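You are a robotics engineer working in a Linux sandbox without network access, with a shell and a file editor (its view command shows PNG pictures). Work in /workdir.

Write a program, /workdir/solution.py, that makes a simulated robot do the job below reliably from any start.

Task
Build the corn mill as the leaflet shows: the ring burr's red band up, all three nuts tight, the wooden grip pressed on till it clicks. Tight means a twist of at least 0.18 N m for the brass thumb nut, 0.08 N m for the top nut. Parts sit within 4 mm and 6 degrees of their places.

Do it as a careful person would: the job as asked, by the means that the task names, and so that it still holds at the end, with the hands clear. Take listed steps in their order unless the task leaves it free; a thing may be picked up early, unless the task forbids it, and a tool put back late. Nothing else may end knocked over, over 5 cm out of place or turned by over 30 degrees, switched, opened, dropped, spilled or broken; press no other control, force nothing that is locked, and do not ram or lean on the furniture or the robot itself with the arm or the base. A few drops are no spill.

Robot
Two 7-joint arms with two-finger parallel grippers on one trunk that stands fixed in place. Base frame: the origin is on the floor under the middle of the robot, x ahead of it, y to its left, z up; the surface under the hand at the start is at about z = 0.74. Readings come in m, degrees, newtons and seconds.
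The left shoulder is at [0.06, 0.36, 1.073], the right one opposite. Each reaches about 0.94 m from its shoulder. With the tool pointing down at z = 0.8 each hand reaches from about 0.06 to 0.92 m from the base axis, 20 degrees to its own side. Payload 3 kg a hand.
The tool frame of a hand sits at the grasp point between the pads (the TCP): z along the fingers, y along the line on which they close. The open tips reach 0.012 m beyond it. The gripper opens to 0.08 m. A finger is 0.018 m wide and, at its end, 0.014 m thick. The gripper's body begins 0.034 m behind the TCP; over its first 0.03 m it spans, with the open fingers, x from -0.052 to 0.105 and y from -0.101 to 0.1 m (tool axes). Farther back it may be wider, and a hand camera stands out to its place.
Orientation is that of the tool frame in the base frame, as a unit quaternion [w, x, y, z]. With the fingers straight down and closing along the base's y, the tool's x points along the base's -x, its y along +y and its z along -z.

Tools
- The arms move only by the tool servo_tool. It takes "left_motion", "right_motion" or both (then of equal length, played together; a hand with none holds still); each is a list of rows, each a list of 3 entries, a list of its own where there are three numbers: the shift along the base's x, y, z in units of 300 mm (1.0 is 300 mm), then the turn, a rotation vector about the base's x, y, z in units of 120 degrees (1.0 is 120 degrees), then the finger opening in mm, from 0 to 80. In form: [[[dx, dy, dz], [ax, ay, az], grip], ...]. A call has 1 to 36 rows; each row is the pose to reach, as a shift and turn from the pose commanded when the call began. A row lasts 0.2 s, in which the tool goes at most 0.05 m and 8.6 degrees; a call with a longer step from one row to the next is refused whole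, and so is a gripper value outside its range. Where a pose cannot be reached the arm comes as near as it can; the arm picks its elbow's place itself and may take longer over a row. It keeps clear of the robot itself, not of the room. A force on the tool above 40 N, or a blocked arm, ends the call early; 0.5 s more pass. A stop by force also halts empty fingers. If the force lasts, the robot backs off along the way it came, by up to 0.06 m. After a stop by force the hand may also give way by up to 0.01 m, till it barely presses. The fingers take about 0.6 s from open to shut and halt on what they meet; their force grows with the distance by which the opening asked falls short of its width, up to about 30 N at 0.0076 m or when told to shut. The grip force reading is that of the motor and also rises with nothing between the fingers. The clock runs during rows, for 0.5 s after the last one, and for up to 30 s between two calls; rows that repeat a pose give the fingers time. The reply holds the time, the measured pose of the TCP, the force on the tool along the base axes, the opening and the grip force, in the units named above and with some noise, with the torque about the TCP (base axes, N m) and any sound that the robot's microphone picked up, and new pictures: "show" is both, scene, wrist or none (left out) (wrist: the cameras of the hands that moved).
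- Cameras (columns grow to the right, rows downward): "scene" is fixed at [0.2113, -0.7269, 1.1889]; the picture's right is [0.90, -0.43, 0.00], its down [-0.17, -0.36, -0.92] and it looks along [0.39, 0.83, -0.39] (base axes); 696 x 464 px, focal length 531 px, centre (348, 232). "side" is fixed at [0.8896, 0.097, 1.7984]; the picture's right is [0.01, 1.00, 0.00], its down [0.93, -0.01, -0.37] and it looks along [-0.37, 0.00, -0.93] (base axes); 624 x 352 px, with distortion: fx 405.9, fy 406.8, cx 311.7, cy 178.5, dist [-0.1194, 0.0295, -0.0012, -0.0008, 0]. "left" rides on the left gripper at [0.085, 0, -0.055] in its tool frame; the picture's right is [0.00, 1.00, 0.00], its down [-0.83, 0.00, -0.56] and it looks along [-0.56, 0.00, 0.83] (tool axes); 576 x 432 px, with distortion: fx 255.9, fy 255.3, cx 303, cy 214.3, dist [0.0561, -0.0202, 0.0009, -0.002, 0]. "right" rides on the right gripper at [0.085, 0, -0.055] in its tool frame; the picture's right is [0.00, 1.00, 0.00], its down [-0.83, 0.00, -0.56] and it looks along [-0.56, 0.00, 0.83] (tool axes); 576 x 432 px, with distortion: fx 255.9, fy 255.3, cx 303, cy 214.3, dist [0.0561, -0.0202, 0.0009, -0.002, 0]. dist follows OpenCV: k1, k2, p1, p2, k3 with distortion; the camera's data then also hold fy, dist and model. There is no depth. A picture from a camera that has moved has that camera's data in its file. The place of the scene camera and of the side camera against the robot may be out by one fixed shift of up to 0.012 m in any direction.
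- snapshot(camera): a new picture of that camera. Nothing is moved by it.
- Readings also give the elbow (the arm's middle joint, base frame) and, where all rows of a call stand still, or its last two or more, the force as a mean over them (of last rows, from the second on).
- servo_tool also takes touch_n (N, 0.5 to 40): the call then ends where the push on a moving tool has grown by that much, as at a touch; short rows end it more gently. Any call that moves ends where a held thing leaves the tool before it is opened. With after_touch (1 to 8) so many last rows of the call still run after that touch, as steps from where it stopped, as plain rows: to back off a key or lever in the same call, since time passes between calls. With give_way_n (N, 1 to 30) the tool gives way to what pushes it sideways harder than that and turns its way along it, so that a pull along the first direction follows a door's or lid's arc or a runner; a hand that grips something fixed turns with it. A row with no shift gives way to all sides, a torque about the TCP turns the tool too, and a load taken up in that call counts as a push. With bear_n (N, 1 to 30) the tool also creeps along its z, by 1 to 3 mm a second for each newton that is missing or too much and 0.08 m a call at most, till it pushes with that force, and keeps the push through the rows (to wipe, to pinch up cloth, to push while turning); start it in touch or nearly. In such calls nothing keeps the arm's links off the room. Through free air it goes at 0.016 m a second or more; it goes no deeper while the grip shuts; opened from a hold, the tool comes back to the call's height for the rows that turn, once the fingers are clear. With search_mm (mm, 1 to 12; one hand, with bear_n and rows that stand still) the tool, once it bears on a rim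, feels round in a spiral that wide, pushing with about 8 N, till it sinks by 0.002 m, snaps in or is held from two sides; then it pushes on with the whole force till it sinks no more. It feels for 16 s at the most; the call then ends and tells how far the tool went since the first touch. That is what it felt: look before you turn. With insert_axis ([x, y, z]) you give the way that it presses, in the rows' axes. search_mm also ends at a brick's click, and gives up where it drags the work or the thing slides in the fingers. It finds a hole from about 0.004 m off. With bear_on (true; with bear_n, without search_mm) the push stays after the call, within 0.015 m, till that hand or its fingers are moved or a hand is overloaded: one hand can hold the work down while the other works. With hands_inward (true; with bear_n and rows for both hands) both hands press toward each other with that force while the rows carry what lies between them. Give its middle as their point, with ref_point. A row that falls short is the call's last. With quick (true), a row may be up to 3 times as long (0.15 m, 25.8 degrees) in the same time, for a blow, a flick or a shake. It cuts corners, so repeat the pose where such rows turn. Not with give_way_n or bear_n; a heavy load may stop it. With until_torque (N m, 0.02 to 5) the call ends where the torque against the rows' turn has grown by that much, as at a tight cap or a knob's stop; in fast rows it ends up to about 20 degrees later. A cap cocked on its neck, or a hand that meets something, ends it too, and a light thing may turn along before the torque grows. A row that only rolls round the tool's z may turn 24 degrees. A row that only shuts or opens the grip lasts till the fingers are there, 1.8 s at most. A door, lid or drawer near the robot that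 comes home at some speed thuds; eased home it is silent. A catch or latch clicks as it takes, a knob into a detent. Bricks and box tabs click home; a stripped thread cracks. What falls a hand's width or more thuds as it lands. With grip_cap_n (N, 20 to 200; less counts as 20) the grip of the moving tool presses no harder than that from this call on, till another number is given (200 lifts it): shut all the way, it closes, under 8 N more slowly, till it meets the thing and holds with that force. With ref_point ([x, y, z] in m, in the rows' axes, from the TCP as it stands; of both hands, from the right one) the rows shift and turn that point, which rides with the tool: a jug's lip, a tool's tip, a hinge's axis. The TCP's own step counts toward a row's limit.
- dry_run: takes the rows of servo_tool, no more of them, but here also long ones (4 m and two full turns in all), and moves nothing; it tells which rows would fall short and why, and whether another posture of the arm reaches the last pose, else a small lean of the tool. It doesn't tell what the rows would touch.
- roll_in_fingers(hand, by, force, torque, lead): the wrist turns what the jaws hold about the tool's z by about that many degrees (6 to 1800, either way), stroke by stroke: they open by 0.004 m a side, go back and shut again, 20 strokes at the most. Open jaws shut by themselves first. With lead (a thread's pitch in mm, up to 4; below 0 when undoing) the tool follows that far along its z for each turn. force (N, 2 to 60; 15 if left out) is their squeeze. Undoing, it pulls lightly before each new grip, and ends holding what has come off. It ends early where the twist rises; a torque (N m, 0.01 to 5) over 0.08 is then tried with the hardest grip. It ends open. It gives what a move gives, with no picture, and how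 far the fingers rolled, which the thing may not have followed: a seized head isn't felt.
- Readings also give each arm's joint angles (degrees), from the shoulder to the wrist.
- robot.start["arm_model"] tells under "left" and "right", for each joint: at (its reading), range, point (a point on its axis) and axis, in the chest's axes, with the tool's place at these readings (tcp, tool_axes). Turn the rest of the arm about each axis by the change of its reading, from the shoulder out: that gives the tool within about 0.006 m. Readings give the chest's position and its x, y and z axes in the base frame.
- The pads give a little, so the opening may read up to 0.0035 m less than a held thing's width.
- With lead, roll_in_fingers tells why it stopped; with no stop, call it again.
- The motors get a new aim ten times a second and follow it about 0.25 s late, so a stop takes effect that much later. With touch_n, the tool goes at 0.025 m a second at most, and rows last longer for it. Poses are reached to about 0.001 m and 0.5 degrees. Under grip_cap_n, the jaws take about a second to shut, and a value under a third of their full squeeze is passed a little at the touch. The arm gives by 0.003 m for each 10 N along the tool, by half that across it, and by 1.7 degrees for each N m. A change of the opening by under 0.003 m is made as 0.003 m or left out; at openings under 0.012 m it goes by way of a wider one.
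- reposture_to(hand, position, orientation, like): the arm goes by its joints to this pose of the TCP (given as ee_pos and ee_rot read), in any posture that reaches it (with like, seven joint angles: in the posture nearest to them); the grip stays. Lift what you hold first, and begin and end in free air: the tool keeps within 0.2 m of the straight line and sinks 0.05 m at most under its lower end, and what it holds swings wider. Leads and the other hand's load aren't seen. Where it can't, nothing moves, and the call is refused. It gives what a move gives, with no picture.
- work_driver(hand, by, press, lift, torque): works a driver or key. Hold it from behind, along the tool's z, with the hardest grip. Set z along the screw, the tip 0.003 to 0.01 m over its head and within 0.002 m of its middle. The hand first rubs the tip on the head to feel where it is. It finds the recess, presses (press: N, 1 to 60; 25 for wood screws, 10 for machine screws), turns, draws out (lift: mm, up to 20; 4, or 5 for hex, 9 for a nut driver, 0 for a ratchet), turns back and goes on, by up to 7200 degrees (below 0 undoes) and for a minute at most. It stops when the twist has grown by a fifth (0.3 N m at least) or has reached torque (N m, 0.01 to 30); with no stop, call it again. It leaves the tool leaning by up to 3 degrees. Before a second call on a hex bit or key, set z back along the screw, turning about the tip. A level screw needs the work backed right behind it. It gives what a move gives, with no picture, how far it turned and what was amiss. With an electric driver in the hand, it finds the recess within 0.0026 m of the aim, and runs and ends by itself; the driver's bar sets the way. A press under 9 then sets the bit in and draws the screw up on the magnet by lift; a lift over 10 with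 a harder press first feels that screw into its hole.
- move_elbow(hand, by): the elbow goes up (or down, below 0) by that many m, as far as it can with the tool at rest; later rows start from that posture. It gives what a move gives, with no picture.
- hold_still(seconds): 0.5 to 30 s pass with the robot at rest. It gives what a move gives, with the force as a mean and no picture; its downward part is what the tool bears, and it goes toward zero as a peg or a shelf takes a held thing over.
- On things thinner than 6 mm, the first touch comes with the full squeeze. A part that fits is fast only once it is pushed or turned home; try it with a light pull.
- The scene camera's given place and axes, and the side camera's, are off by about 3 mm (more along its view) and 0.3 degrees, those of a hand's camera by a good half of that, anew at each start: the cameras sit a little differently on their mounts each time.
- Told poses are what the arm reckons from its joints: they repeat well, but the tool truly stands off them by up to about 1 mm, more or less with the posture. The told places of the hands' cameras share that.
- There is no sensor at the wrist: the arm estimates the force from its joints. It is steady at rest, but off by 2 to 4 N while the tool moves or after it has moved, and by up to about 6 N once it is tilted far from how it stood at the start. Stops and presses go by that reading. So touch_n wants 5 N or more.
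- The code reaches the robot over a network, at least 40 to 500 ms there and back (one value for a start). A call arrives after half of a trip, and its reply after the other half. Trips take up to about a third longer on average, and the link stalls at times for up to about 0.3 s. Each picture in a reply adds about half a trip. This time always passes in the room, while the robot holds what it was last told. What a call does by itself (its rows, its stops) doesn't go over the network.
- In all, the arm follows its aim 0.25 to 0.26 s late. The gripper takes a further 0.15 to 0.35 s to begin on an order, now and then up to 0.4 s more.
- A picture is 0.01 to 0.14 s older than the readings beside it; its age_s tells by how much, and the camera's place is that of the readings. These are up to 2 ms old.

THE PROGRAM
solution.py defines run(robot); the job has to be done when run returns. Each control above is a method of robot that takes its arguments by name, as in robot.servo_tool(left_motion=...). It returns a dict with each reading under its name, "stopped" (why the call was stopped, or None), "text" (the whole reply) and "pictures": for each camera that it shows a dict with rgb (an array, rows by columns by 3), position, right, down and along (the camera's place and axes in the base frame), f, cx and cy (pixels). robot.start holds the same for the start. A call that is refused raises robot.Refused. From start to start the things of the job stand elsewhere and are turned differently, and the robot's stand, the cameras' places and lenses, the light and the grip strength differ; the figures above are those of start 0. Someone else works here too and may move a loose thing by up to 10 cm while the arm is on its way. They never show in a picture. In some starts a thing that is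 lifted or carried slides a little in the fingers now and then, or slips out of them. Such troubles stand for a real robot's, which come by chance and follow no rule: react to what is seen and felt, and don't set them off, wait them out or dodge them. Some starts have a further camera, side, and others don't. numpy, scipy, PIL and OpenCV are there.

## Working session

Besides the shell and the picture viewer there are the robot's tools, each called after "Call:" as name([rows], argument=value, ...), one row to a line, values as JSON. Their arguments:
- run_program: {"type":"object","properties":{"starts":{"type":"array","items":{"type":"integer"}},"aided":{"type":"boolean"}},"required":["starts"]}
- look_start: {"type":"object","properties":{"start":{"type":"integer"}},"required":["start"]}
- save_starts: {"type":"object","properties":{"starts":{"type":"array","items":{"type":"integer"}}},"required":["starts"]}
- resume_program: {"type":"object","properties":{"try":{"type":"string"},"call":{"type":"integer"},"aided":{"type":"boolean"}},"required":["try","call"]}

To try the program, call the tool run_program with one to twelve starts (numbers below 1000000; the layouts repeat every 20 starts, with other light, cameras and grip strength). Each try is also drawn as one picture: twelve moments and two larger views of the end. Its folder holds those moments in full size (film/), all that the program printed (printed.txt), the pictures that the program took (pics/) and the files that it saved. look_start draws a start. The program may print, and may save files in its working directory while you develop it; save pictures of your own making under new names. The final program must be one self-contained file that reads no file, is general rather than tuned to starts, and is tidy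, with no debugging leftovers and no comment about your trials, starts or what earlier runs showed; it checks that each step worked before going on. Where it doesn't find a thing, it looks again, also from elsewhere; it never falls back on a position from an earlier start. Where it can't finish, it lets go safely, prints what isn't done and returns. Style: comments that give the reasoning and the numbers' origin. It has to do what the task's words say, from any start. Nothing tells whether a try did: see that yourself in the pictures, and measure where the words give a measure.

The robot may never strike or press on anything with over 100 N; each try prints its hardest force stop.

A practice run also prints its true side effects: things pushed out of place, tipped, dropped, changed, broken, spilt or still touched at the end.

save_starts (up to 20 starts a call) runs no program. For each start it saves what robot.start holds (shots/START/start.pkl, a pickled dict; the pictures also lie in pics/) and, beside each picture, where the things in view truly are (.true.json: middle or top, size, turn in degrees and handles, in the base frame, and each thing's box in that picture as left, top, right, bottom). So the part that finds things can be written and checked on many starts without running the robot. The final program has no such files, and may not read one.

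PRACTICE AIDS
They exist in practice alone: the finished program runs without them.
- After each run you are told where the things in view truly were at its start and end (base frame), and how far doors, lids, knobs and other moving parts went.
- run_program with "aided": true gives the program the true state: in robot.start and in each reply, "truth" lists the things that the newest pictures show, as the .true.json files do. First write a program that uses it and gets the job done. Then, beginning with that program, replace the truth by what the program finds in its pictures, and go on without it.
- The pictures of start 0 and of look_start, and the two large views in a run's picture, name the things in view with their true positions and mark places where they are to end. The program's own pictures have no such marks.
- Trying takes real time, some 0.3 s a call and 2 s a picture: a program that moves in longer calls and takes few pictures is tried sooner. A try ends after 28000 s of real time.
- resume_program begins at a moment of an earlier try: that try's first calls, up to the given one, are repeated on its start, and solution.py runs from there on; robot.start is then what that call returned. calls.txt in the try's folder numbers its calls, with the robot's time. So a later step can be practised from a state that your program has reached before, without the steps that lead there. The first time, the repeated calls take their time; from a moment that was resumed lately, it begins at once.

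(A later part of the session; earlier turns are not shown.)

```bash
cd /workdir; for f in dev/lib.py dev/mock.py dev/collect.py dev/surveys.py dev/refine.py dev/short.py dev/logs.py dev/mont.py; do echo "### $f"; cat $f; done; ls runs
```

```text
### dev/lib.py
import sys,glob,types,pickle,os
sys.path.insert(0,'/workdir/dev')
_m=types.ModuleType('sol'); sys.modules['sol']=_m
for _f in sorted(glob.glob('/workdir/src/*.py')):
    exec(compile(open(_f).read(),_f,'exec'),_m.__dict__)
globals().update({k:v for k,v in _m.__dict__.items() if not k.startswith('__')})
SOL=_m
from logs import load,rgb
from mont import mont,crop
np.set_printoptions(suppress=True,precision=2,linewidth=200)
SHAPES = {'mill body': BODY, 'meal drawer': DRAWER, 'spindle': SPINDLE, 'cone burr': CONE, 'ring burr': RING, 'copper hopper': HOPPER, 'bridge': BRIDGE,
          'brass thumb nut': THUMB_NUT, 'spacer': SPACER, 'crank': CRANK, 'top nut': TOP_NUT, 'wooden grip': GRIP, 'peg block': PEG_BLOCK, 'mill leaflet': LEAFLET}
OFFSET = {'mill body': shift(0, 22.5), 'meal drawer': shift(0, -33), 'crank': shift(-38), 'mill leaflet': shift(0, -96.5)}
def true_pose(t):
    return moved(turn('z', t['yaw']), [*t['centre'][:2], t['foot_top_z'][0]]) @ OFFSET.get(t['name'], np.eye(4))
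STARTS=[101,103,111,124,135,147,157,169,178,199]
NOMINAL=np.eye(4); NOMINAL[:3,:3]=np.array([[0,1,0],[-0.827,0,-0.5623],[-0.5623,0,0.827]]).T; NOMINAL[:3,:3]=Rotation.from_matrix(NOMINAL[:3,:3]).as_matrix(); NOMINAL[:3,3]=[0.085,0,-0.055]
def told(p):
    T=np.eye(4); T[:3,:3]=Rotation.from_matrix(np.array([p['right'],p['down'],p['along']]).T).as_matrix(); T[:3,3]=p['position']; return T
def pic(e,mount=None,held=True):
    rgb(e); p=e['pic']
    if e['hand'] not in('left','right'): return Picture(p,told(p))
    cov=[(finger_shape(round(e['w'])),e['pose'])]
    if held and e['held']: cov.append((SHAPES[e['held']],e['pose']@e['in_hand']))
    return Picture(p,e['pose']@(NOMINAL if mount is None else mount),cov)
def overlay(P,items,z=3,box=None,gain=1.0):
    """items: (shape,pose,covers)"""
    os_=[(Outline(P,s,T,c,4),T) for s,T,c in items]
    if box is None:
        px=np.vstack([o.draw(T)[0] for o,T in os_ if len(o)]); c=(px.min(0)+px.max(0))/2; r=(px.max(0)-px.min(0)).max()/2+6
    else: c,r=np.array(box[:2]),box[2]
    if z>40: z=z/(2*r)
    im=crop(np.clip(P.rgb*gain,0,255).astype(np.uint8),c[0],c[1],r,z)
    for o,T in os_:
        if not len(o): continue
        px,n=o.draw(T); off,cl=o.find(T,2)
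        for p,a,b in zip(px,off,cl):
            q=((p-(c-r))*z+(z-1)/2)
            cv2.circle(im,tuple(np.rint(q*16).astype(int)),18,(0,255,0) if b>0.4 and abs(a)<0.7 else (255,0,255),-1,cv2.LINE_AA,4)
    return im
### dev/mock.py
"""kinematic mock of the robot for checking plans"""
import pickle,sys,os,numpy as np,time
class Refused(Exception): pass
def make(G,start):
    L=pickle.load(open('/workdir/dev/layouts.pkl','rb'))[start]
    s=pickle.load(open('/workdir/shots/%d/start.pkl'%start,'rb'))
    R=G['Rotation']
    class Robot:
        def __init__(self):
            self.start=s; self.Refused=Refused; self.t=0; self.n=0
            s['truth']=[dict(name=n,centre=list(c),size=list(z),yaw=y,tilt=0,foot_top_z=[0.746 if n=='spindle' else 0.74,0]) for n,c,z,y in L]
            self.K={h:G['Kinematics'](s['arm_model'][h],np.array(s['chest position'])) for h in('left','right')}
            self.q={h:np.radians(s[h+'_joint angles']) for h in self.K}; self.w={h:0.08 for h in self.K}
        def reply(self,text=''):
            r=dict(t=round(self.t,1),text=text,stopped=None,truth=[],pictures={'left':None,'right':None,'scene':None})
            for h in self.K:
                T=self.K[h].chain(self.q[h])[0][0]
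                r.update({h+'_ee_pos':T[:3,3],h+'_ee_rot':np.roll(R.from_matrix(T[:3,:3]).as_quat(),1),h+'_joint angles':np.degrees(self.q[h]),h+'_gripper_width':self.w[h],h+'_gripper_force':0,h+'_contact_force':[0,0,0],h+'_torque':[0,0,0]})
            return r
        def snapshot(self,camera): self.t+=0.3; return self.reply()
        def roll_in_fingers(self,**k): return self.reply('twist')
        def reposture_to(self,hand,position,orientation,like): self.q[hand]=np.radians(like); self.t+=2.5; return self.reply()
        def servo_tool(self,**k):
            text=''
            for h in self.K:
                if h+'_motion' in k:
                    T0=self.K[h].chain(self.q[h])[0][0]
                    for d,a,g in k[h+'_motion']:
                        T=T0.copy(); T[:3,3]+=np.array(d)*.3; T[:3,:3]=R.from_rotvec(np.array(a)*120,degrees=True).as_matrix()@T0[:3,:3]
                        q,ok=self.K[h].solve(T[None],self.q[h][None],6); self.q[h]=q[0]; self.t+=.2; self.w[h]=(g if g>0 else G["WIDTH"][0])/1000
                        if not ok[0]: text='OUT OF REACH'
            self.t+=.5
            return self.reply(text)
    return Robot()
if __name__=='__main__':
    src=open('/workdir/solution.py').read()
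    for st in map(int,sys.argv[1:]):
        os.makedirs('/tmp/mock/%d'%st,exist_ok=True); os.chdir('/tmp/mock/%d'%st)
        import types; m=types.ModuleType('sol'); sys.modules['sol']=m; G=m.__dict__; exec(compile(src,'/workdir/solution.py','exec'),G)
        t=time.time(); r=make(G,st); G['run'](r); print(st,'sim',round(r.t),'cpu',round(time.time()-t))
### dev/collect.py

# ---- data collection (development only)
import pickle
def run(robot):
    readings=dict(robot.start); arms=[Arm(robot,s,readings) for s in('left','right')]
    def log(arm,tag,shot):
        pic=dict(shot); pic['png']=cv2.imencode('.png',pic.pop('rgb'))[1]
        with open('log.pkl','ab') as f: pickle.dump(dict(tag=tag,pic=pic,pose=arm.pose,w=arm.opening,hand=arm.side,truth=readings.get('truth'),held=None,in_hand=None),f)
    for arm in arms: log(arm,'start',robot.start['pictures'][arm.side])
    for x,y,z,tilt in((0.45,0.28,1.18,40),(0.56,0.22,1.2,15)):
        for arm,sign in zip(arms,(1,-1)):
            pose=moved(hand_down(0,tilt),[x,y*sign,z])@shift(-85,0,55)
            arm.reposture(arm.kinematics.postures([pose])[0][0])
        for arm in arms:
            arm.call('hold_still',seconds=0.5)
            log(arm,'survey',arm.call('snapshot',camera=arm.side)['pictures'][arm.side])
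### dev/surveys.py
from refine import *
import time
KIT=[('mill leaflet',(0.07,-0.10),360),('mill body',(0.34,-0.28),360),('meal drawer',(0.27,-0.42),360),('peg block',(0.24,-0.35),90),('copper hopper',(0.52,-0.45),0),('bridge',(-0.22,-0.21),180),('crank',(0.86,-0.13),360),
 ('brass thumb nut',(0.28,-0.97),0),('brass thumb nut',(0.28,-0.97),0),('wooden grip',(0.26,-0.39),0),('ring burr',(0.03,-0.04),0),('cone burr',(0.01,-0.02),0),('spacer',(0.04,-0.09),0),('top nut',(0.04,-0.05),0)]
LAY=pickle.load(open('/workdir/dev/layouts.pkl','rb'))
class A: pass
def survey(s):
    E=Eyes.__new__(Eyes); E.mounts={}
    if s<200:
        L=load('/workdir/runs/009_start%d/log.pkl'%s)[:5]; P=[getpic(s,e) for e in L]
    else:
        L=load(glob.glob('/workdir/runs/*_start%d/log.pkl'%s)[0]); P=[]
        L=[e for e in L if e['tag'] in('start','survey')][:6]
        for h in('left','right'):
            a=A(); es=[e for e in L if e['hand']==h]; a.opening=es[0]['w']
            for e in es: rgb(e)
            E.mounts[a]=inverse(es[0]['pose'])@told(es[0]['pic'])
            E.calibrate(a,[e['pic'] for e in es]); P+=[E.develop(a,e['pic'],e['pose']) for e in es[1:]]
    truth=[(n,true_pose(dict(name=n,centre=c,yaw=y,foot_top_z=[.74]))) for n,c,z,y in LAY[s%20]]
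    if s%20 in(3,13): truth.append(('mill leaflet',true_pose(dict(name='mill leaflet',centre=[0.85,-0.059] if s%20==3 else [0.906,-0.11],yaw=-88 if s%20==3 else -97,foot_top_z=[.74]))))
    return E,P,truth
if __name__=='__main__':
  for s in map(int,sys.argv[1:]):
    t0=time.time(); E,P,truth=survey(s); 
    things=[Thing(n,SHAPES[n],t,y) for n,t,y in KIT]; E.things=things; bare,viewed=map_table(P); E.table=find_table(bare,viewed); out=[]; tt=[time.time()-t0]
    M=[]; m0=E.measure
    def measure(t,*a): f=m0(t,*a); M.append((f,t)); return f
    E.measure=measure
    rough=find_leaflet(bare,E.table); things[0].pose=E.measure(things[0],rough,P,9,(-1.5,0,1.5)).pose; tt.append(time.time()-t0)
    E.search(things[1:],P); tt.append(time.time()-t0)
    for t in things:
            def err(T): return min([(gap(T,x)/MM,wrap(yaw_of(T)-yaw_of(x),t.symmetry) if t.symmetry else 0) for n,x in truth if n==t.name] or [(0,0)])
            m=[f for f,x in M if x is t]; good=[f.support for f in m if err(f.pose)[0]<8 and abs(err(f.pose)[1])<5]; bad=[f.support for f in m if not(err(f.pose)[0]<8 and abs(err(f.pose)[1])<5)]
            ok=t.pose is not None and err(t.pose)[0]<8 and abs(err(t.pose)[1])<5
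            if t is things[0]: out.append('r%.0f'%err(rough)[0])
            out.append('%s%s %.0f%s(%s)'%('' if ok else '**',t.name.split()[-1][:3] if 'burr' not in t.name and 'nut' not in t.name else t.name[:3],100*max(good or [0]),'/%.0f'%(100*max(bad)) if bad else '','-' if t.pose is None else '%.0f'%err(t.pose)[0]))
    print(s,E.table.T.ravel(),np.diff([0]+tt).round(),' '.join(out),flush=True)
### dev/refine.py
from lib import *
from scipy.spatial import cKDTree
_L={}
def logs(extra=()):
    for s in STARTS:
        if s not in _L: _L[s]=load('/workdir/runs/009_start%d/log.pkl'%s)
        for i,e in enumerate(_L[s]):
            if e['pic'] and e['hand'] in('left','right'): yield s,i,e
MOUNTS=pickle.load(open('/workdir/dev/mounts.pkl','rb')) if os.path.exists('/workdir/dev/mounts.pkl') else {}
def getpic(s,e,held=True):
    P=pic(e,MOUNTS.get((s,e['hand'])),held); del e['pic']['rgb']; return P
def others(e,t): return [(SHAPES[x['name']],true_pose(x)) for x in e['truth'] if x is not t and x['name'] in SHAPES and x['name']!=e['held'] and np.linalg.norm(np.array(x['centre'])-t['centre'])<0.2]
def samples(name,maxd=0.25,n=60,tags=None,fitted=False,seed=0):
    out=[]
    for s,i,e in logs():
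        if tags and e['tag'] not in tags: continue
        for t in e['truth']:
            if t['name']!=name or t['tilt']>4: continue
            T=true_pose(t); held=e['held']==name and gap(T,e['pose']@e['in_hand'])<0.01
            if held and e['tag'] not in('lifted','over'): continue
            if not held and T[2,3]>0.75 and not fitted: continue
            if np.linalg.norm(np.array(t['centre'])-e['pic']['position'])>maxd: continue
            c=(np.array(t['centre'])-e['pic']['position'])@told(e['pic'])[:3,:3]
            if abs(c[0])>0.9*c[2] or abs(c[1])>0.7*c[2]: continue
            out.append((s,i,e,t,held))
    np.random.default_rng(seed).shuffle(out); return out[:n]
def refine(make,par,data,rounds=3,fixed=(),sig=1.5,spread=(1.2,1.2,1.2,0.3,0.3,1)):
    par=dict(par); names=[k for k in par if k not in fixed]; p0=np.array([par[k] for k in names],float); poses={}
    for r in range(rounds):
        sh=make(**par); pert=[make(**{**par,k:par[k]+0.1}) for k in names]
        H=np.eye(len(names))/sig**2; g=(p0-[par[k] for k in names])/sig**2; sup=[]
        for s,i,e,t,held in data:
            P=getpic(s,e,not held); T0=true_pose(t); cov=others(e,t); sp=np.array(spread,float)
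            if held: sp[3:5]=2
            if (s,i,id(t)) not in poses:
                view=unit(apply(T0,sh.middle)-P.eye); ax=np.array([P.pose[:3,0],np.cross(view,P.pose[:3,0])])
                poses[s,i,id(t)]=scan(sh,T0,[P],4,0.6,covers=cov,axes=ax)
            f=fit(sh,poses[s,i,id(t)],[P],sp,cov,prior=T0,reaches=(4,3,2,1.5) if r==0 else (2,1.5))
            if f.points<15 or f.support<0.25: continue
            T=poses[s,i,id(t)]=f.pose; sup.append(f.support)
            o=Outline(P,sh,T,cov); px,nm=o.draw(T); off,cl=o.find(T,2.5 if r<rounds-1 else 1.5)
            eye=apply(inverse(T),P.eye); Jp=np.array([((o.draw(nudged(T,0.05*np.eye(6)[a],T))[0]-px)*nm).sum(1)/0.05 for a in range(6)]).T
            def near(q):
                E=np.vstack([x.edges(eye,0.7*MM) for x in q.solids+q.holes+q.inserts]); j=cKDTree(E*[1,1,1,.003,.003,.003]).query(o.edges*[1,1,1,.003,.003,.003])[1]
                d=E[j,:3]-o.edges[:,:3]; return d-E[j,3:]*(d*E[j,3:]).sum(1)[:,None]
            d0=near(sh)
            Jq=np.array([((P.project(apply(T,o.edges[:,:3]+near(q)-d0))-px)*nm).sum(1)/0.1 for q in pert]).T
            Jq[np.abs(Jq)<0.06/(P.pixel_size(T[:3,3])/MM)]=0
            w=cl/(1+(off/1.0)**2)**2/4
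            dv=inverse(T0)@T; ch=np.r_[dv[:3,3]/MM,Rotation.from_matrix(dv[:3,:3]).as_rotvec(degrees=True)]
            A=(Jp.T*w)@Jp+np.diag(sp**-2); B=(Jp.T*w)@Jq; ga=(Jp.T*w)@off-ch/sp**2
            H+=(Jq.T*w)@Jq-B.T@np.linalg.solve(A,B); g+=(Jq.T*w)@off-B.T@np.linalg.solve(A,ga)
        d=np.linalg.solve(H,g)*(1.4 if r<rounds-1 else 1); sd=np.sqrt(np.diag(np.linalg.inv(H)))
        for k,x in zip(names,d): par[k]+=float(x)
        print('n',len(sup),'support %.3f'%np.mean(sup),' '.join('%s=%.2f'%(k,par[k])+('(%.2f)'%x if r==rounds-1 else '') for k,x in zip(names,sd)),flush=True)
    return par,poses
def show(sh,data,poses,fn,n=6,size=500,cols=3):
    ims=[]
    for s,i,e,t,held in data:
        if (s,i,id(t)) in poses and len(ims)<n: ims.append(overlay(getpic(s,e,not held),[(sh,poses[s,i,id(t)],others(e,t))],size))
    mont(ims,cols,fn)
### dev/short.py
import sys,re
for l in open(sys.argv[1]):
    l=l.rstrip().replace('np.float64','').replace('array','')
    l=re.sub(r'\[\s+','[',l); l=re.sub(r'\s+\]',']',l); l=re.sub(r'  +',' ',l)
    l=l.replace("stopped in row","STOP").replace("the force on the tool changed by as much as was asked; the commanded pose now lies on the row's line, as far along as the tool got","touch")
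    if '-q' in sys.argv: l=re.sub(r' q \[.*?\]','',l); l=re.sub(r' T \[.*?\]','',l)
    print(l)
### dev/logs.py
import pickle,cv2,numpy as np
def load(path):
    out=[]
    with open(path,'rb') as f:
        while True:
            try: x=pickle.load(f)
            except EOFError: break
            out+= x if isinstance(x,list) else [x]
    return out
def rgb(e):
    p=e['pic']
    if 'rgb' not in p: p['rgb']=cv2.imdecode(p['png'],cv2.IMREAD_COLOR)
    return p['rgb']
### dev/mont.py
import pickle,sys,cv2,numpy as np
def mont(ims,cols,fn,labels=None):
    h=max(i.shape[0] for i in ims); w=max(i.shape[1] for i in ims)
    out=np.zeros((h*((len(ims)+cols-1)//cols),w*cols,3),np.uint8)
    for k,i in enumerate(ims):
        i=i.copy()
        if labels: cv2.putText(i,str(labels[k]),(3,14),0,0.5,(255,255,0),1)
        out[h*(k//cols):h*(k//cols)+i.shape[0],w*(k%cols):w*(k%cols)+i.shape[1]]=i
    cv2.imwrite(fn,out[...,::-1])
def crop(rgb,cx,cy,r,z,rot=False,gain=1):
    M=np.array([[z,0,-z*(cx-r)+ (z-1)/2],[0,z,-z*(cy-r)+(z-1)/2]],float)
    o=cv2.warpAffine(rgb,M,(int(2*r*z),int(2*r*z)),flags=cv2.INTER_CUBIC)
    o=np.clip(o*float(gain),0,255).astype(np.uint8)
    return cv2.rotate(o,cv2.ROTATE_180) if rot else o
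002_start16
003_start4
004_start7
005_start15
006_start15
007_start0
007_start1
007_start10
007_start13
007_start2
007_start3
007_start5
007_start8
008_start0
008_start11
009_start101
009_start103
009_start111
009_start124
009_start135
009_start147
009_start157
009_start169
009_start178
009_start199
010_start0
011_start0
012_start0
013_start17
014_start0
015_start200
015_start201
015_start202
015_start203
015_start204
015_start205
015_start206
015_start207
015_start208
015_start209
016_start210
016_start212
016_start213
016_start214
016_start216
```

View /workdir/start0/pics/000_scene.png

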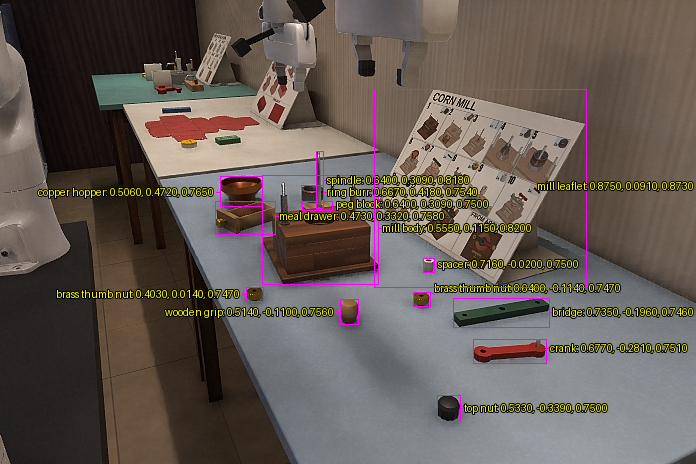

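```bash
cd /workdir && ls runs/008_start0 runs/014_start0 runs/009_start101 && python dev/short.py runs/008_start0/notes.txt -q | cut -c1-260 | sed -n 1,75p
```

```text
runs/008_start0:
calls.txt
film
film.png
log.pkl
notes.txt
pics
printed.txt
solution.py

runs/009_start101:
calls.txt
film
film.png
log.pkl
notes.txt
pics
printed.txt
solution.py

runs/014_start0:
calls.txt
film
film.png
log.pkl
notes.txt
pics
printed.txt
solution.py
===== meal drawer call 0
PLAN meal drawer 1.1s ((5.7), 'left', 0, 0, ([75., 23., -52., 153., 80., 8., -35.]), 0, ([8., 20., 2., 132., 29., 30., -112.]))
route 1 hops 0.1s
#1 repos right t 3.8 (4.0) p [0.2996 -0.6997 1.15] F [1. -0.3 -1.5] w 80.1 0.0
#2 servo left t 5.3 (1.4) p [0.576 0.2936 1.0409] F [1.4 -0.1 -1.3] w 68.9 0.0
route 1 hops 0.3s
#3 repos left t 8.2 (2.7) p [0.4651 0.3292 0.8216] F [-1.6 -0.4 0.6] w 68.9 0.0
 LOOK 0 hover meal drawer [0.473, 0.332, 0.758] in body [134.4 -216.3 0.] yaw 114 tilt 0 [0.74, 0.776]
#5 servo left t 9.5 (1.2) p [0.4659 0.3297 0.7907] F [-0.4 -0.7 -1.2] w 68.9 0.0
 LOOK 1 near meal drawer [0.473, 0.332, 0.758] in body [134.4 -216.3 0.] yaw 114 tilt 0 [0.74, 0.776]
#7 servo left {'touch_n': 8} t 11.6 (2.0) p [0.4653 0.3292 0.7616] F [-0.5 -1.3 1.2] w 68.9 0.2
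#8 servo left t 12.5 (1.2) p [0.4657 0.3301 0.7616] F [0.5 -0.2 0.3] w 68.9 0.0
#9 servo left t 14.4 (2.7) p [0.4657 0.33 0.7616] F [0.8 -0.1 0.] w 55.6 30.2
 LOOK 2 gripped meal drawer [0.473, 0.332, 0.758] in body [134.4 -216.3 0.] yaw 114 tilt 0 [0.74, 0.776]
#11 servo left t 16.1 (3.0) p [0.4651 0.3294 0.8129] F [1.1 1.3 -0.9] w 55.6 29.7
 LOOK 3 lifted meal drawer [0.472, 0.332, 0.809] in body [135.1 -215.7 50.] yaw 115 tilt 1 [0.79, 0.828]
route 2 hops 0.4s
#13 repos left t 20.0 (7.8) p [0.569 0.2518 1.0622] F [0.3 -0.5 -1.9] w 55.6 30.0
#14 repos left t 21.6 (3.0) p [0.5696 0.251 0.832] F [2.3 -0.4 -0.6] w 55.6 30.3
#15 servo left t 22.4 (1.1) p [0.5697 0.2523 0.8316] F [1.7 0.7 -2.3] w 55.6 29.7
 LOOK 4 over meal drawer [0.569, 0.245, 0.828] in body [0.2 -186.2 69.] yaw 1 tilt 0 [0.809, 0.846]
#17 servo left t 23.9 (2.7) p [0.5664 0.2288 0.7832] F [0.3 0.8 -1.2] w 55.6 30.2
 LOOK 5 front meal drawer [0.566, 0.221, 0.779] in body [0.7 -162.1 21.] yaw 1 tilt 1 [0.761, 0.798]
#19 servo left {'touch_n': 6} t 25.2 (1.9) p [0.5672 0.2293 0.7772] F [0.6 -1.2 -1.6] w 55.6 30.2
 LOOK 6 front meal drawer [0.567, 0.222, 0.774] in body [-0.7 -163.2 15.] yaw -0 tilt 0 [0.755, 0.792]
#21 servo left {'touch_n': 6} t 29.3 (7.0) p [0.5619 0.182 0.7775] F [0.5 -0.7 0.4] w 55.6 30.2
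 LOOK 7 in meal drawer [0.561, 0.175, 0.774] in body [0.3 -115.8 15.] yaw -0 tilt 1 [0.755, 0.792]
#23 servo left {'touch_n': 6} t 31.3 (3.3) p [0.5618 0.1822 0.7761] F [-0.3 0.1 0.8] w 55.6 30.1 ["STOP 3 (left hand): touch"]
 LOOK 8 in meal drawer [0.561, 0.175, 0.772] in body [0.3 -115.8 14.] yaw -0 tilt 0 [0.754, 0.791]
#25 servo left t 33.0 (1.5) p [0.5618 0.1822 0.7761] F [0.2 -0.1 0.6] w 65.8 0.1
#26 servo left t 34.2 (1.0) p [0.562 0.1821 0.8101] F [1.2 0.4 0.3] w 65.8 0.0
 LOOK 9 released meal drawer [0.561, 0.175, 0.772] in body [0.3 -115.8 14.] yaw -0 tilt 0 [0.754, 0.79]
#28 servo left t 35.7 (1.1) p [0.5685 0.2384 0.8101] F [0.2 -0.5 1.] w 29.6 0.1
#29 servo left t 36.8 (0.8) p [0.5685 0.2384 0.8098] F [-0.1 -0.6 -0.7] w 29.6 0.1
#30 servo left {'touch_n': 8} t 38.7 (2.0) p [0.5672 0.239 0.778] F [-0.3 -0.5 1.7] w 29.6 0.1
#31 servo left {'touch_n': 8} t 41.8 (3.4) p [0.5625 0.1822 0.7777] F [0.8 1.4 0.5] w 29.6 0.1
 LOOK 10 pushing meal drawer [0.556, 0.125, 0.772] in body [0.1 -65.5 14.] yaw -0 tilt 0 [0.754, 0.79]
#33 servo left {'touch_n': 6} t 44.7 (3.8) p [0.5615 0.174 0.7776] F [-0.1 2. -0.7] w 29.6 0.1 ["STOP 9 (left hand): touch"]
 LOOK 11 pushed meal drawer [0.555, 0.117, 0.772] in body [0.2 -57.5 14.] yaw -0 tilt 0 [0.754, 0.79]
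#35 servo left t 46.0 (0.9) p [0.5624 0.1869 0.7783] F [-0.9 -0.3 0.] w 29.6 0.0
#36 servo left t 47.4 (1.3) p [0.5636 0.197 0.8498] F [0.5 0.5 -0.2] w 29.6 0.1
 LOOK 12 after meal drawer [0.555, 0.117, 0.772] in body [0.2 -57.5 14.] yaw -0 tilt 0 [0.754, 0.79]
 LOOK 12 after mill body [0.555, 0.115, 0.82] in body [0. 0. 0.] yaw -0 tilt 0 [0.74, 0.901]
===== spindle call 37
PLAN spindle 0.4s ((0.1), 'left', 0, 0, ([12., 17., -7., 120., 3., 43., -83.]), 60, ([33., 11., -5., 124., 1., 45., -98.]))
#38 servo left t 49.5 (1.4) p [0.5636 0.197 0.8499] F [0.2 0.6 0.4] w 21.6 0.0
route 2 hops 0.2s
#39 repos left t 50.9 (1.0) p [0.6059 0.2451 0.9333] F [0. -0.1 -0.7] w 21.6 0.1
#40 repos left t 52.0 (1.1) p [0.64 0.3093 0.9209] F [-1.2 -0.2 -2.3] w 21.6 0.0
 LOOK 13 hover spindle [0.64, 0.309, 0.818] in body [-64.3 -224.3 6.] yaw 100 tilt 0 [0.746, 0.889]
#42 servo left t 53.3 (0.9) p [0.6402 0.3089 0.8893] F [1.1 -0.7 -0.3] w 21.6 0.1
 LOOK 14 near spindle [0.64, 0.309, 0.818] in body [-64.3 -224.3 6.] yaw 100 tilt 0 [0.746, 0.889]
#44 servo left {'touch_n': 8} t 55.4 (1.5) p [0.6401 0.3092 0.8608] F [0.1 -1.2 1.5] w 21.6 0.0
#45 servo left t 56.2 (0.7) p [0.6401 0.3091 0.8609] F [-0.6 -0.3 1.3] w 21.6 0.1
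#46 servo left t 57.5 (1.5) p [0.6401 0.3091 0.8608] F [-0.5 -0.4 1.2] w 7.8 29.8
 LOOK 15 gripped spindle [0.64, 0.309, 0.818] in body [-64.3 -224.3 6.] yaw 100 tilt 0 [0.746, 0.889]
#48 servo left t 59.2 (2.3) p [0.6393 0.3088 0.911] F [-0.8 -1.1 -0.8] w 7.8 29.7
 LOOK 16 lifted spindle [0.639, 0.308, 0.868] in body [-63.4 -223.2 56.] yaw 100 tilt 0 [0.796, 0.939]
route 2 hops 0.1s
#50 repos left t 60.7 (2.4) p [0.6069 0.195 0.9791] F [-0.6 -0.1 -0.6] w 7.8 30.4
#51 repos left t 62.6 (2.8) p [0.5525 0.0936 0.9446] F [0.9 -1.5 -0.4] w 7.8 30.6
#52 servo left t 63.5 (1.1) p [0.5531 0.0922 0.9456] F [0.3 0.2 -1.1] w 7.8 30.2
 LOOK 17 over spindle [0.553, 0.093, 0.902] in body [-0.3 -0.4 90.] yaw 60 tilt 0 [0.83, 0.973]
#54 servo left t 65.3 (2.8) p [0.5517 0.0924 0.9254] F [1.9 0.1 -1.3] w 7.8 30.0
#55 servo left t 66.2 (1.4) p [0.5527 0.0917 0.9262] F [-0.1 0.9 -0.3] w 7.8 29.6
 LOOK 18 entry spindle [0.553, 0.092, 0.883] in body [-0.4 0.6 71.] yaw 60 tilt 0 [0.811, 0.955]
#57 servo left {'touch_n': 6} t 68.8 (3.8) p [0.5529 0.0928 0.9046] F [-2.1 1.4 2.1] w 7.8 30.7
 short by 1.1
 LOOK 19 placed spindle [0.553, 0.093, 0.862] in body [-0.3 -0.4 50.] yaw 60 tilt 0 [0.79, 0.933]
#59 servo left t 70.4 (1.8) p [0.5527 0.0929 0.9038] F [0.5 0.5 0.] w 15.6 0.1
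 LOOK 20 released spindle [0.552, 0.092, 0.862] in body [0.6 0.7 50.] yaw 60 tilt 0 [0.79, 0.933]
#61 servo left t 72.1 (1.3) p [0.5531 0.0931 0.9544] F [2. 1.3 -1.] w 15.6 0.1
 LOOK 21 after spindle [0.552, 0.092, 0.862] in body [0.6 0.7 50.] yaw 60 tilt 0 [0.79, 0.933]
 LOOK 21 after mill body [0.555, 0.115, 0.82] in body [0. 0. 0.] yaw -0 tilt 0 [0.74, 0.901]
 LOOK 21 after spindle [0.552, 0.092, 0.862] in body [0.6 0.7 50.] yaw 60 tilt 0 [0.79, 0.933]
```

```bash
cd /workdir && grep -l "LOST\|left the tool" runs/*/notes.txt; for f in $(grep -l "LOST\|left the tool" runs/*/notes.txt); do python dev/short.py $f -q | cut -c1-300 | grep -B14 -A8 "left the tool" | head -60; done; grep -h "SLIDE\|MOVED" runs/009*/notes.txt runs/008*/notes.txt runs/007*/notes.txt | cut -c1-200
```

```text
runs/009_start111/notes.txt
runs/009_start147/notes.txt
runs/009_start178/notes.txt
PLAN crank 0.5s ((0.4), 'left', 0, 0, ([46., 56., 10., 71., -10., 54., -39.]), 0, ([29., 5., 1., 128., -0., 47., 31.]))
route 2 hops 0.3s
#236 repos right t 348.7 (1.9) p [0.5928 -0.398 1.0771] F [-1.3 -0.7 -2.5] w 27.5 0.1
#237 repos right t 352.0 (2.0) p [0.3009 -0.6997 1.1497] F [-0.2 -1. -2.9] w 27.5 0.0
#238 servo left t 353.6 (0.8) p [0.2998 0.7 1.1498] F [0.2 -0.2 0.1] w 29.1 0.1
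route 2 hops 0.3s
#239 repos left t 356.2 (1.5) p [0.6876 0.3634 1.0466] F [0.1 0.6 -0.7] w 29.1 0.0
#240 repos left t 359.3 (1.8) p [0.5092 -0.2427 0.8138] F [-0.4 -0.3 -0.9] w 29.1 0.0
 LOOK 73 hover crank [0.508, -0.249, 0.751] in body [13.7 -305.1 0.] yaw -98 tilt 0 [0.74, 0.762]
#242 servo left t 361.4 (1.0) p [0.5087 -0.2436 0.7818] F [0.3 0.2 0.6] w 29.1 0.0
 LOOK 74 near crank [0.508, -0.249, 0.751] in body [13.7 -305.1 0.] yaw -98 tilt 0 [0.74, 0.762]
#244 servo left {'touch_n': 8} t 363.7 (1.0) p [0.5082 -0.2429 0.7529] F [1.2 -0.5 1.] w 29.1 0.1
#245 servo left t 364.6 (0.5) p [0.5081 -0.2429 0.7541] F [0.6 -0.1 0.9] w 29.1 0.0
#246 servo left t 366.1 (1.0) p [0.5084 -0.2427 0.7539] F [0.2 -0.5 1.5] w 15.4 30.0
#247 servo left t 367.5 (1.0) p [0.5087 -0.2432 0.7986] F [-0.8 -0.2 1.4] w 0.0 23.1 ['STOP 4 (left hand): the held thing left the tool; the commanded pose is now the measured one']
 LOOK 75 lifted crank [0.507, -0.249, 0.751] in body [12.7 -305. 0.] yaw -98 tilt 0 [0.74, 0.762]
LOST crank 0.0
#249 servo left t 370.2 (1.3) p [0.5087 -0.2429 0.7987] F [-1.3 0.3 0.1] w 0.0 22.1
 LOOK 76 lost crank [0.507, -0.249, 0.751] in body [12.7 -305. 0.] yaw -98 tilt 0 [0.74, 0.762]
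 LOOK 77 lost crank [0.507, -0.249, 0.751] in body [12.7 -305. 0.] yaw -98 tilt 0 [0.74, 0.762]
TROUBLE lost crank
SLIDE cone burr tool [-1.6 -0.3  2.5] tilt 0
MOVED at hover copper hopper 0.09873196037757989
SLIDE cone burr tool [-2.4 -0.5  1.9] tilt 0
SLIDE copper hopper tool [ 3.9 -0.7  1.3] tilt 1
SLIDE meal drawer tool [ 2.9 -0.1 -0.2] tilt 1
SLIDE copper hopper tool [ 0.4 -2.   2.6] tilt 0
SLIDE cone burr tool [-3.5  0.2  1.2] tilt 0
SLIDE copper hopper tool [2.6 0.4 1.3] tilt 1
MOVED at near brass thumb nut 0.06844705983459043
SLIDE cone burr tool [-1.6 -0.4  3.6] tilt 0
SLIDE copper hopper tool [2.6 0.9 1.8] tilt 1
SLIDE spacer tool [ 0.7 -0.9  3.9] tilt 1
SLIDE cone burr tool [-1.9  0.7  3.4] tilt 0
SLIDE copper hopper tool [3.1 0.5 1.3] tilt 1
SLIDE cone burr tool [-1.5  0.3  3.1] tilt 0
SLIDE copper hopper tool [2.6 0.1 1.4] tilt 2
SLIDE bridge tool [-1.   0.7  3. ] tilt 0
MOVED at hover meal drawer 0.06661746742427786
SLIDE cone burr tool [-4.   0.2 -0.5] tilt 0
SLIDE copper hopper tool [ 2.9 -0.4  2.1] tilt 1
SLIDE wooden grip tool [ 3.6  0.2 -1.1] tilt 1
SLIDE copper hopper tool [ 3.2 -0.   1.3] tilt 1
MOVED at hover meal drawer 0.06013328246282826
MOVED at hover meal drawer 0.029120439557122044
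SLIDE copper hopper tool [ 3.4 -0.2  0.7] tilt 2
```

```bash
cd /workdir && for f in runs/009_start{111,147,178}/notes.txt; do echo $f; python dev/short.py $f -q | cut -c1-260 | grep -B7 -A4 "^LOST" | head -40; done; tail -n 3 runs/009_start1*/printed.txt
```

```text
runs/009_start111/notes.txt
#155 servo right t 243.0 (0.9) p [0.4906 -0.331 0.7821] F [-0.3 0.3 1.] w 35.8 0.1
 LOOK 49 near bridge [0.491, -0.332, 0.746] in body [272.8 40.5 0.] yaw 50 tilt 0 [0.74, 0.752]
#157 servo right {'touch_n': 8} t 245.4 (1.9) p [0.4914 -0.3324 0.7535] F [0.2 1.4 0.2] w 35.8 0.1
#158 servo right t 246.4 (0.7) p [0.4903 -0.3321 0.7538] F [0.7 0.9 0.4] w 35.8 0.0
#159 servo right t 248.2 (1.1) p [0.4904 -0.332 0.7538] F [0.5 0.9 0.4] w 0.0 21.4
#160 servo right t 249.8 (0.9) p [0.4911 -0.3324 0.8045] F [1.5 0.3 -0.2] w 0.0 22.2
 LOOK 50 lifted bridge [0.473, -0.393, 0.746] in body [336.3 36.7 0.] yaw 49 tilt 0 [0.74, 0.752]
LOST bridge 0.0
#162 servo right t 252.6 (1.8) p [0.491 -0.3323 0.8045] F [1.3 0.1 0.] w 0.0 21.8
 LOOK 51 lost bridge [0.473, -0.393, 0.746] in body [336.3 36.7 0.] yaw 49 tilt 0 [0.74, 0.752]
 LOOK 52 lost bridge [0.473, -0.393, 0.746] in body [336.3 36.7 0.] yaw 49 tilt 0 [0.74, 0.752]
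TROUBLE lost bridge
runs/009_start147/notes.txt
#242 servo left t 361.4 (1.0) p [0.5087 -0.2436 0.7818] F [0.3 0.2 0.6] w 29.1 0.0
 LOOK 74 near crank [0.508, -0.249, 0.751] in body [13.7 -305.1 0.] yaw -98 tilt 0 [0.74, 0.762]
#244 servo left {'touch_n': 8} t 363.7 (1.0) p [0.5082 -0.2429 0.7529] F [1.2 -0.5 1.] w 29.1 0.1
#245 servo left t 364.6 (0.5) p [0.5081 -0.2429 0.7541] F [0.6 -0.1 0.9] w 29.1 0.0
#246 servo left t 366.1 (1.0) p [0.5084 -0.2427 0.7539] F [0.2 -0.5 1.5] w 15.4 30.0
#247 servo left t 367.5 (1.0) p [0.5087 -0.2432 0.7986] F [-0.8 -0.2 1.4] w 0.0 23.1 ['STOP 4 (left hand): the held thing left the tool; the commanded pose is now the measured one']
 LOOK 75 lifted crank [0.507, -0.249, 0.751] in body [12.7 -305. 0.] yaw -98 tilt 0 [0.74, 0.762]
LOST crank 0.0
#249 servo left t 370.2 (1.3) p [0.5087 -0.2429 0.7987] F [-1.3 0.3 0.1] w 0.0 22.1
 LOOK 76 lost crank [0.507, -0.249, 0.751] in body [12.7 -305. 0.] yaw -98 tilt 0 [0.74, 0.762]
 LOOK 77 lost crank [0.507, -0.249, 0.751] in body [12.7 -305. 0.] yaw -98 tilt 0 [0.74, 0.762]
TROUBLE lost crank
runs/009_start178/notes.txt
#286 servo left t 526.1 (2.1) p [0.4959 -0.0641 0.79] F [0.6 1.7 3.8] w 38.6 0.2 ['stops so far: 1, the hardest at 43 N']
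 LOOK 86 near top nut [0.496, -0.064, 0.75] in body [-26.5 -181.5 0.] yaw 100 tilt 0 [0.74, 0.76]
#288 servo left {'touch_n': 8} t 527.9 (2.9) p [0.4954 -0.0648 0.79] F [-1.1 1. 1.4] w 38.5 0.1 ['stops so far: 1, the hardest at 43 N', "STOP 3 (left hand): touch"]
#289 servo left t 529.2 (2.6) p [0.5028 -0.0707 0.7899] F [0. 0.4 4.9] w 38.5 0.3 ['stops so far: 2, the hardest at 48 N', 'STOP 1 (left hand): the force on the tool passed its limit at 48 N (the readings are from after the stop); the commanded pose is now the
#290 servo left t 530.8 (2.6) p [0.5026 -0.0704 0.7901] F [0. -0.2 5.3] w 0.0 22.5 ['stops so far: 2, the hardest at 48 N']
#291 servo left t 532.1 (1.7) p [0.4958 -0.0636 0.8104] F [-0.5 -0.8 0.9] w 0.0 22.8 ['stops so far: 2, the hardest at 48 N']
 LOOK 87 lifted top nut [0.49, -0.082, 0.75] in body [-31.8 -199.7 0.] yaw 127 tilt 0 [0.74, 0.76]
LOST top nut 0.0
#293 servo left t 535.0 (1.6) p [0.4958 -0.0639 0.811] F [-0.3 -0.5 0.6] w 0.0 22.9 ['stops so far: 2, the hardest at 48 N']
 LOOK 88 lost top nut [0.49, -0.082, 0.75] in body [-31.8 -199.7 0.] yaw 127 tilt 0 [0.74, 0.76]
 LOOK 89 lost top nut [0.49, -0.082, 0.75] in body [-31.8 -199.7 0.] yaw 127 tilt 0 [0.74, 0.76]
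TROUBLE lost top nut
==> runs/009_start101/printed.txt <==

==> runs/009_start103/printed.txt <==
TROUBLE no plan for bridge

==> runs/009_start111/printed.txt <==
TROUBLE lost bridge

==> runs/009_start124/printed.txt <==

==> runs/009_start135/printed.txt <==

==> runs/009_start147/printed.txt <==
TROUBLE lost crank

==> runs/009_start157/printed.txt <==
TROUBLE the right arm can't go there

==> runs/009_start169/printed.txt <==

==> runs/009_start178/printed.txt <==
TROUBLE lost top nut

==> runs/009_start199/printed.txt <==
```

```bash
cd /workdir && python dev/short.py runs/009_start178/notes.txt | cut -c1-330 | grep -A14 "===== top nut" ; grep -c . runs/009_start178/notes.txt; grep -n "passed its limit" runs/009_start*/notes.txt | cut -c1-200
```

```text
===== top nut call 281
PLAN top nut 3.7s ((0.1), 'left', 0, 210, ([37., 31., 6., 115., -6., 34., -4.]), 0, ([26., 3., 1., 129., -0., 48., 26.]))
#282 servo left t 519.7 (2.9) p [0.5604 0.115 0.9808] F [-1. -0.9 -0.5] T [0.23 -0.39 -0.06] w 38.5 0.0 q [26 8 0 122 0 50 20] ['stops so far: 1, the hardest at 43 N']
route 2 hops 0.3s
#283 repos left t 522.1 (2.0) p [0.5426 0.0276 0.9536] F [-0.3 -0.8 0.6] T [0.26 -0.34 -0.06] w 38.5 0.0 q [30 15 5 118 -2 48 7] ['stops so far: 1, the hardest at 43 N']
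#284 repos left t 523.6 (1.1) p [0.4963 -0.0554 0.8222] F [0.4 1.6 1.6] T [-0.06 -0.16 -0.02] w 38.5 0.0 q [36 31 8 115 -7 34 -4] ['stops so far: 1, the hardest at 43 N']
 LOOK 85 hover top nut [0.496, -0.064, 0.75] in body [-26.5 -181.5 0.] yaw 100 tilt 0 [0.74, 0.76]
#286 servo left t 526.1 (2.1) p [0.4959 -0.0641 0.79] F [0.6 1.7 3.8] T [-0.04 -0.3 -0.05] w 38.6 0.2 q [38 36 6 113 -8 31 -2] ['stops so far: 1, the hardest at 43 N']
 LOOK 86 near top nut [0.496, -0.064, 0.75] in body [-26.5 -181.5 0.] yaw 100 tilt 0 [0.74, 0.76]
#288 servo left {'touch_n': 8} t 527.9 (2.9) p [0.4954 -0.0648 0.79] F [-1.1 1. 1.4] T [0.04 -0.34 0.05] w 38.5 0.1 q [38 36 6 113 -8 31 -2] ['stops so far: 1, the hardest at 43 N', "STOP 3 (left hand): touch"]
#289 servo left t 529.2 (2.6) p [0.5028 -0.0707 0.7899] F [0. 0.4 4.9] T [0. -0.42 -0.06] w 38.5 0.3 q [38 36 6 112 -9 30 -2] ['stops so far: 2, the hardest at 48 N', 'STOP 1 (left hand): the force on the tool passed its limit at 48 N (the readings are from after the stop); the commanded pose is now the measured one']
#290 servo left t 530.8 (2.6) p [0.5026 -0.0704 0.7901] F [0. -0.2 5.3] T [-0.08 -0.22 0.15] w 0.0 22.5 q [37 36 7 112 -8 31 -2] ['stops so far: 2, the hardest at 48 N']
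#291 servo left t 532.1 (1.7) p [0.4958 -0.0636 0.8104] F [-0.5 -0.8 0.9] T [0.09 -0.21 -0.11] w 0.0 22.8 q [37 33 7 114 -8 34 -3] ['stops so far: 2, the hardest at 48 N']
 LOOK 87 lifted top nut [0.49, -0.082, 0.75] in body [-31.8 -199.7 0.] yaw 127 tilt 0 [0.74, 0.76]
LOST top nut 0.0
438
runs/009_start135/notes.txt:53:#47 servo right  t 54.1 (1.6) p [0.4154 0.0767 0.792 ] F [-2.3 -1.9  4.4] T [-0.09 -0.17  0.38] w 29.6 0.0 q [ 61  30 -10 128 -27  16 -99] ['stops so far: 1, the hardest
runs/009_start169/notes.txt:69:#59 servo left  t 101.6 (2.0) p [0.4768 0.168  0.7892] F [ 0.7 -2.9  2.1] T [ 0.41  0.14 -0.1 ] w 29.8 0.0 q [ 63  25 -35 140  70  29  54] ['stops so far: 1, the hardest
runs/009_start178/notes.txt:57:#50 servo left  t 76.6 (3.2) p [ 0.5259 -0.0021  0.7971] F [-0.6  0.1  2.5] T [ 0.03 -0.13 -0.06] w 29.6 0.3 q [ 57  39 -16 105  -9  53 -42] ['stops so far: 1, the harde
runs/009_start178/notes.txt:380:#289 servo left  t 529.2 (2.6) p [ 0.5028 -0.0707  0.7899] F [0.  0.4 4.9] T [ 0.   -0.42 -0.06] w 38.5 0.3 q [ 38  36   6 112  -9  30  -2] ['stops so far: 2, the harde
```

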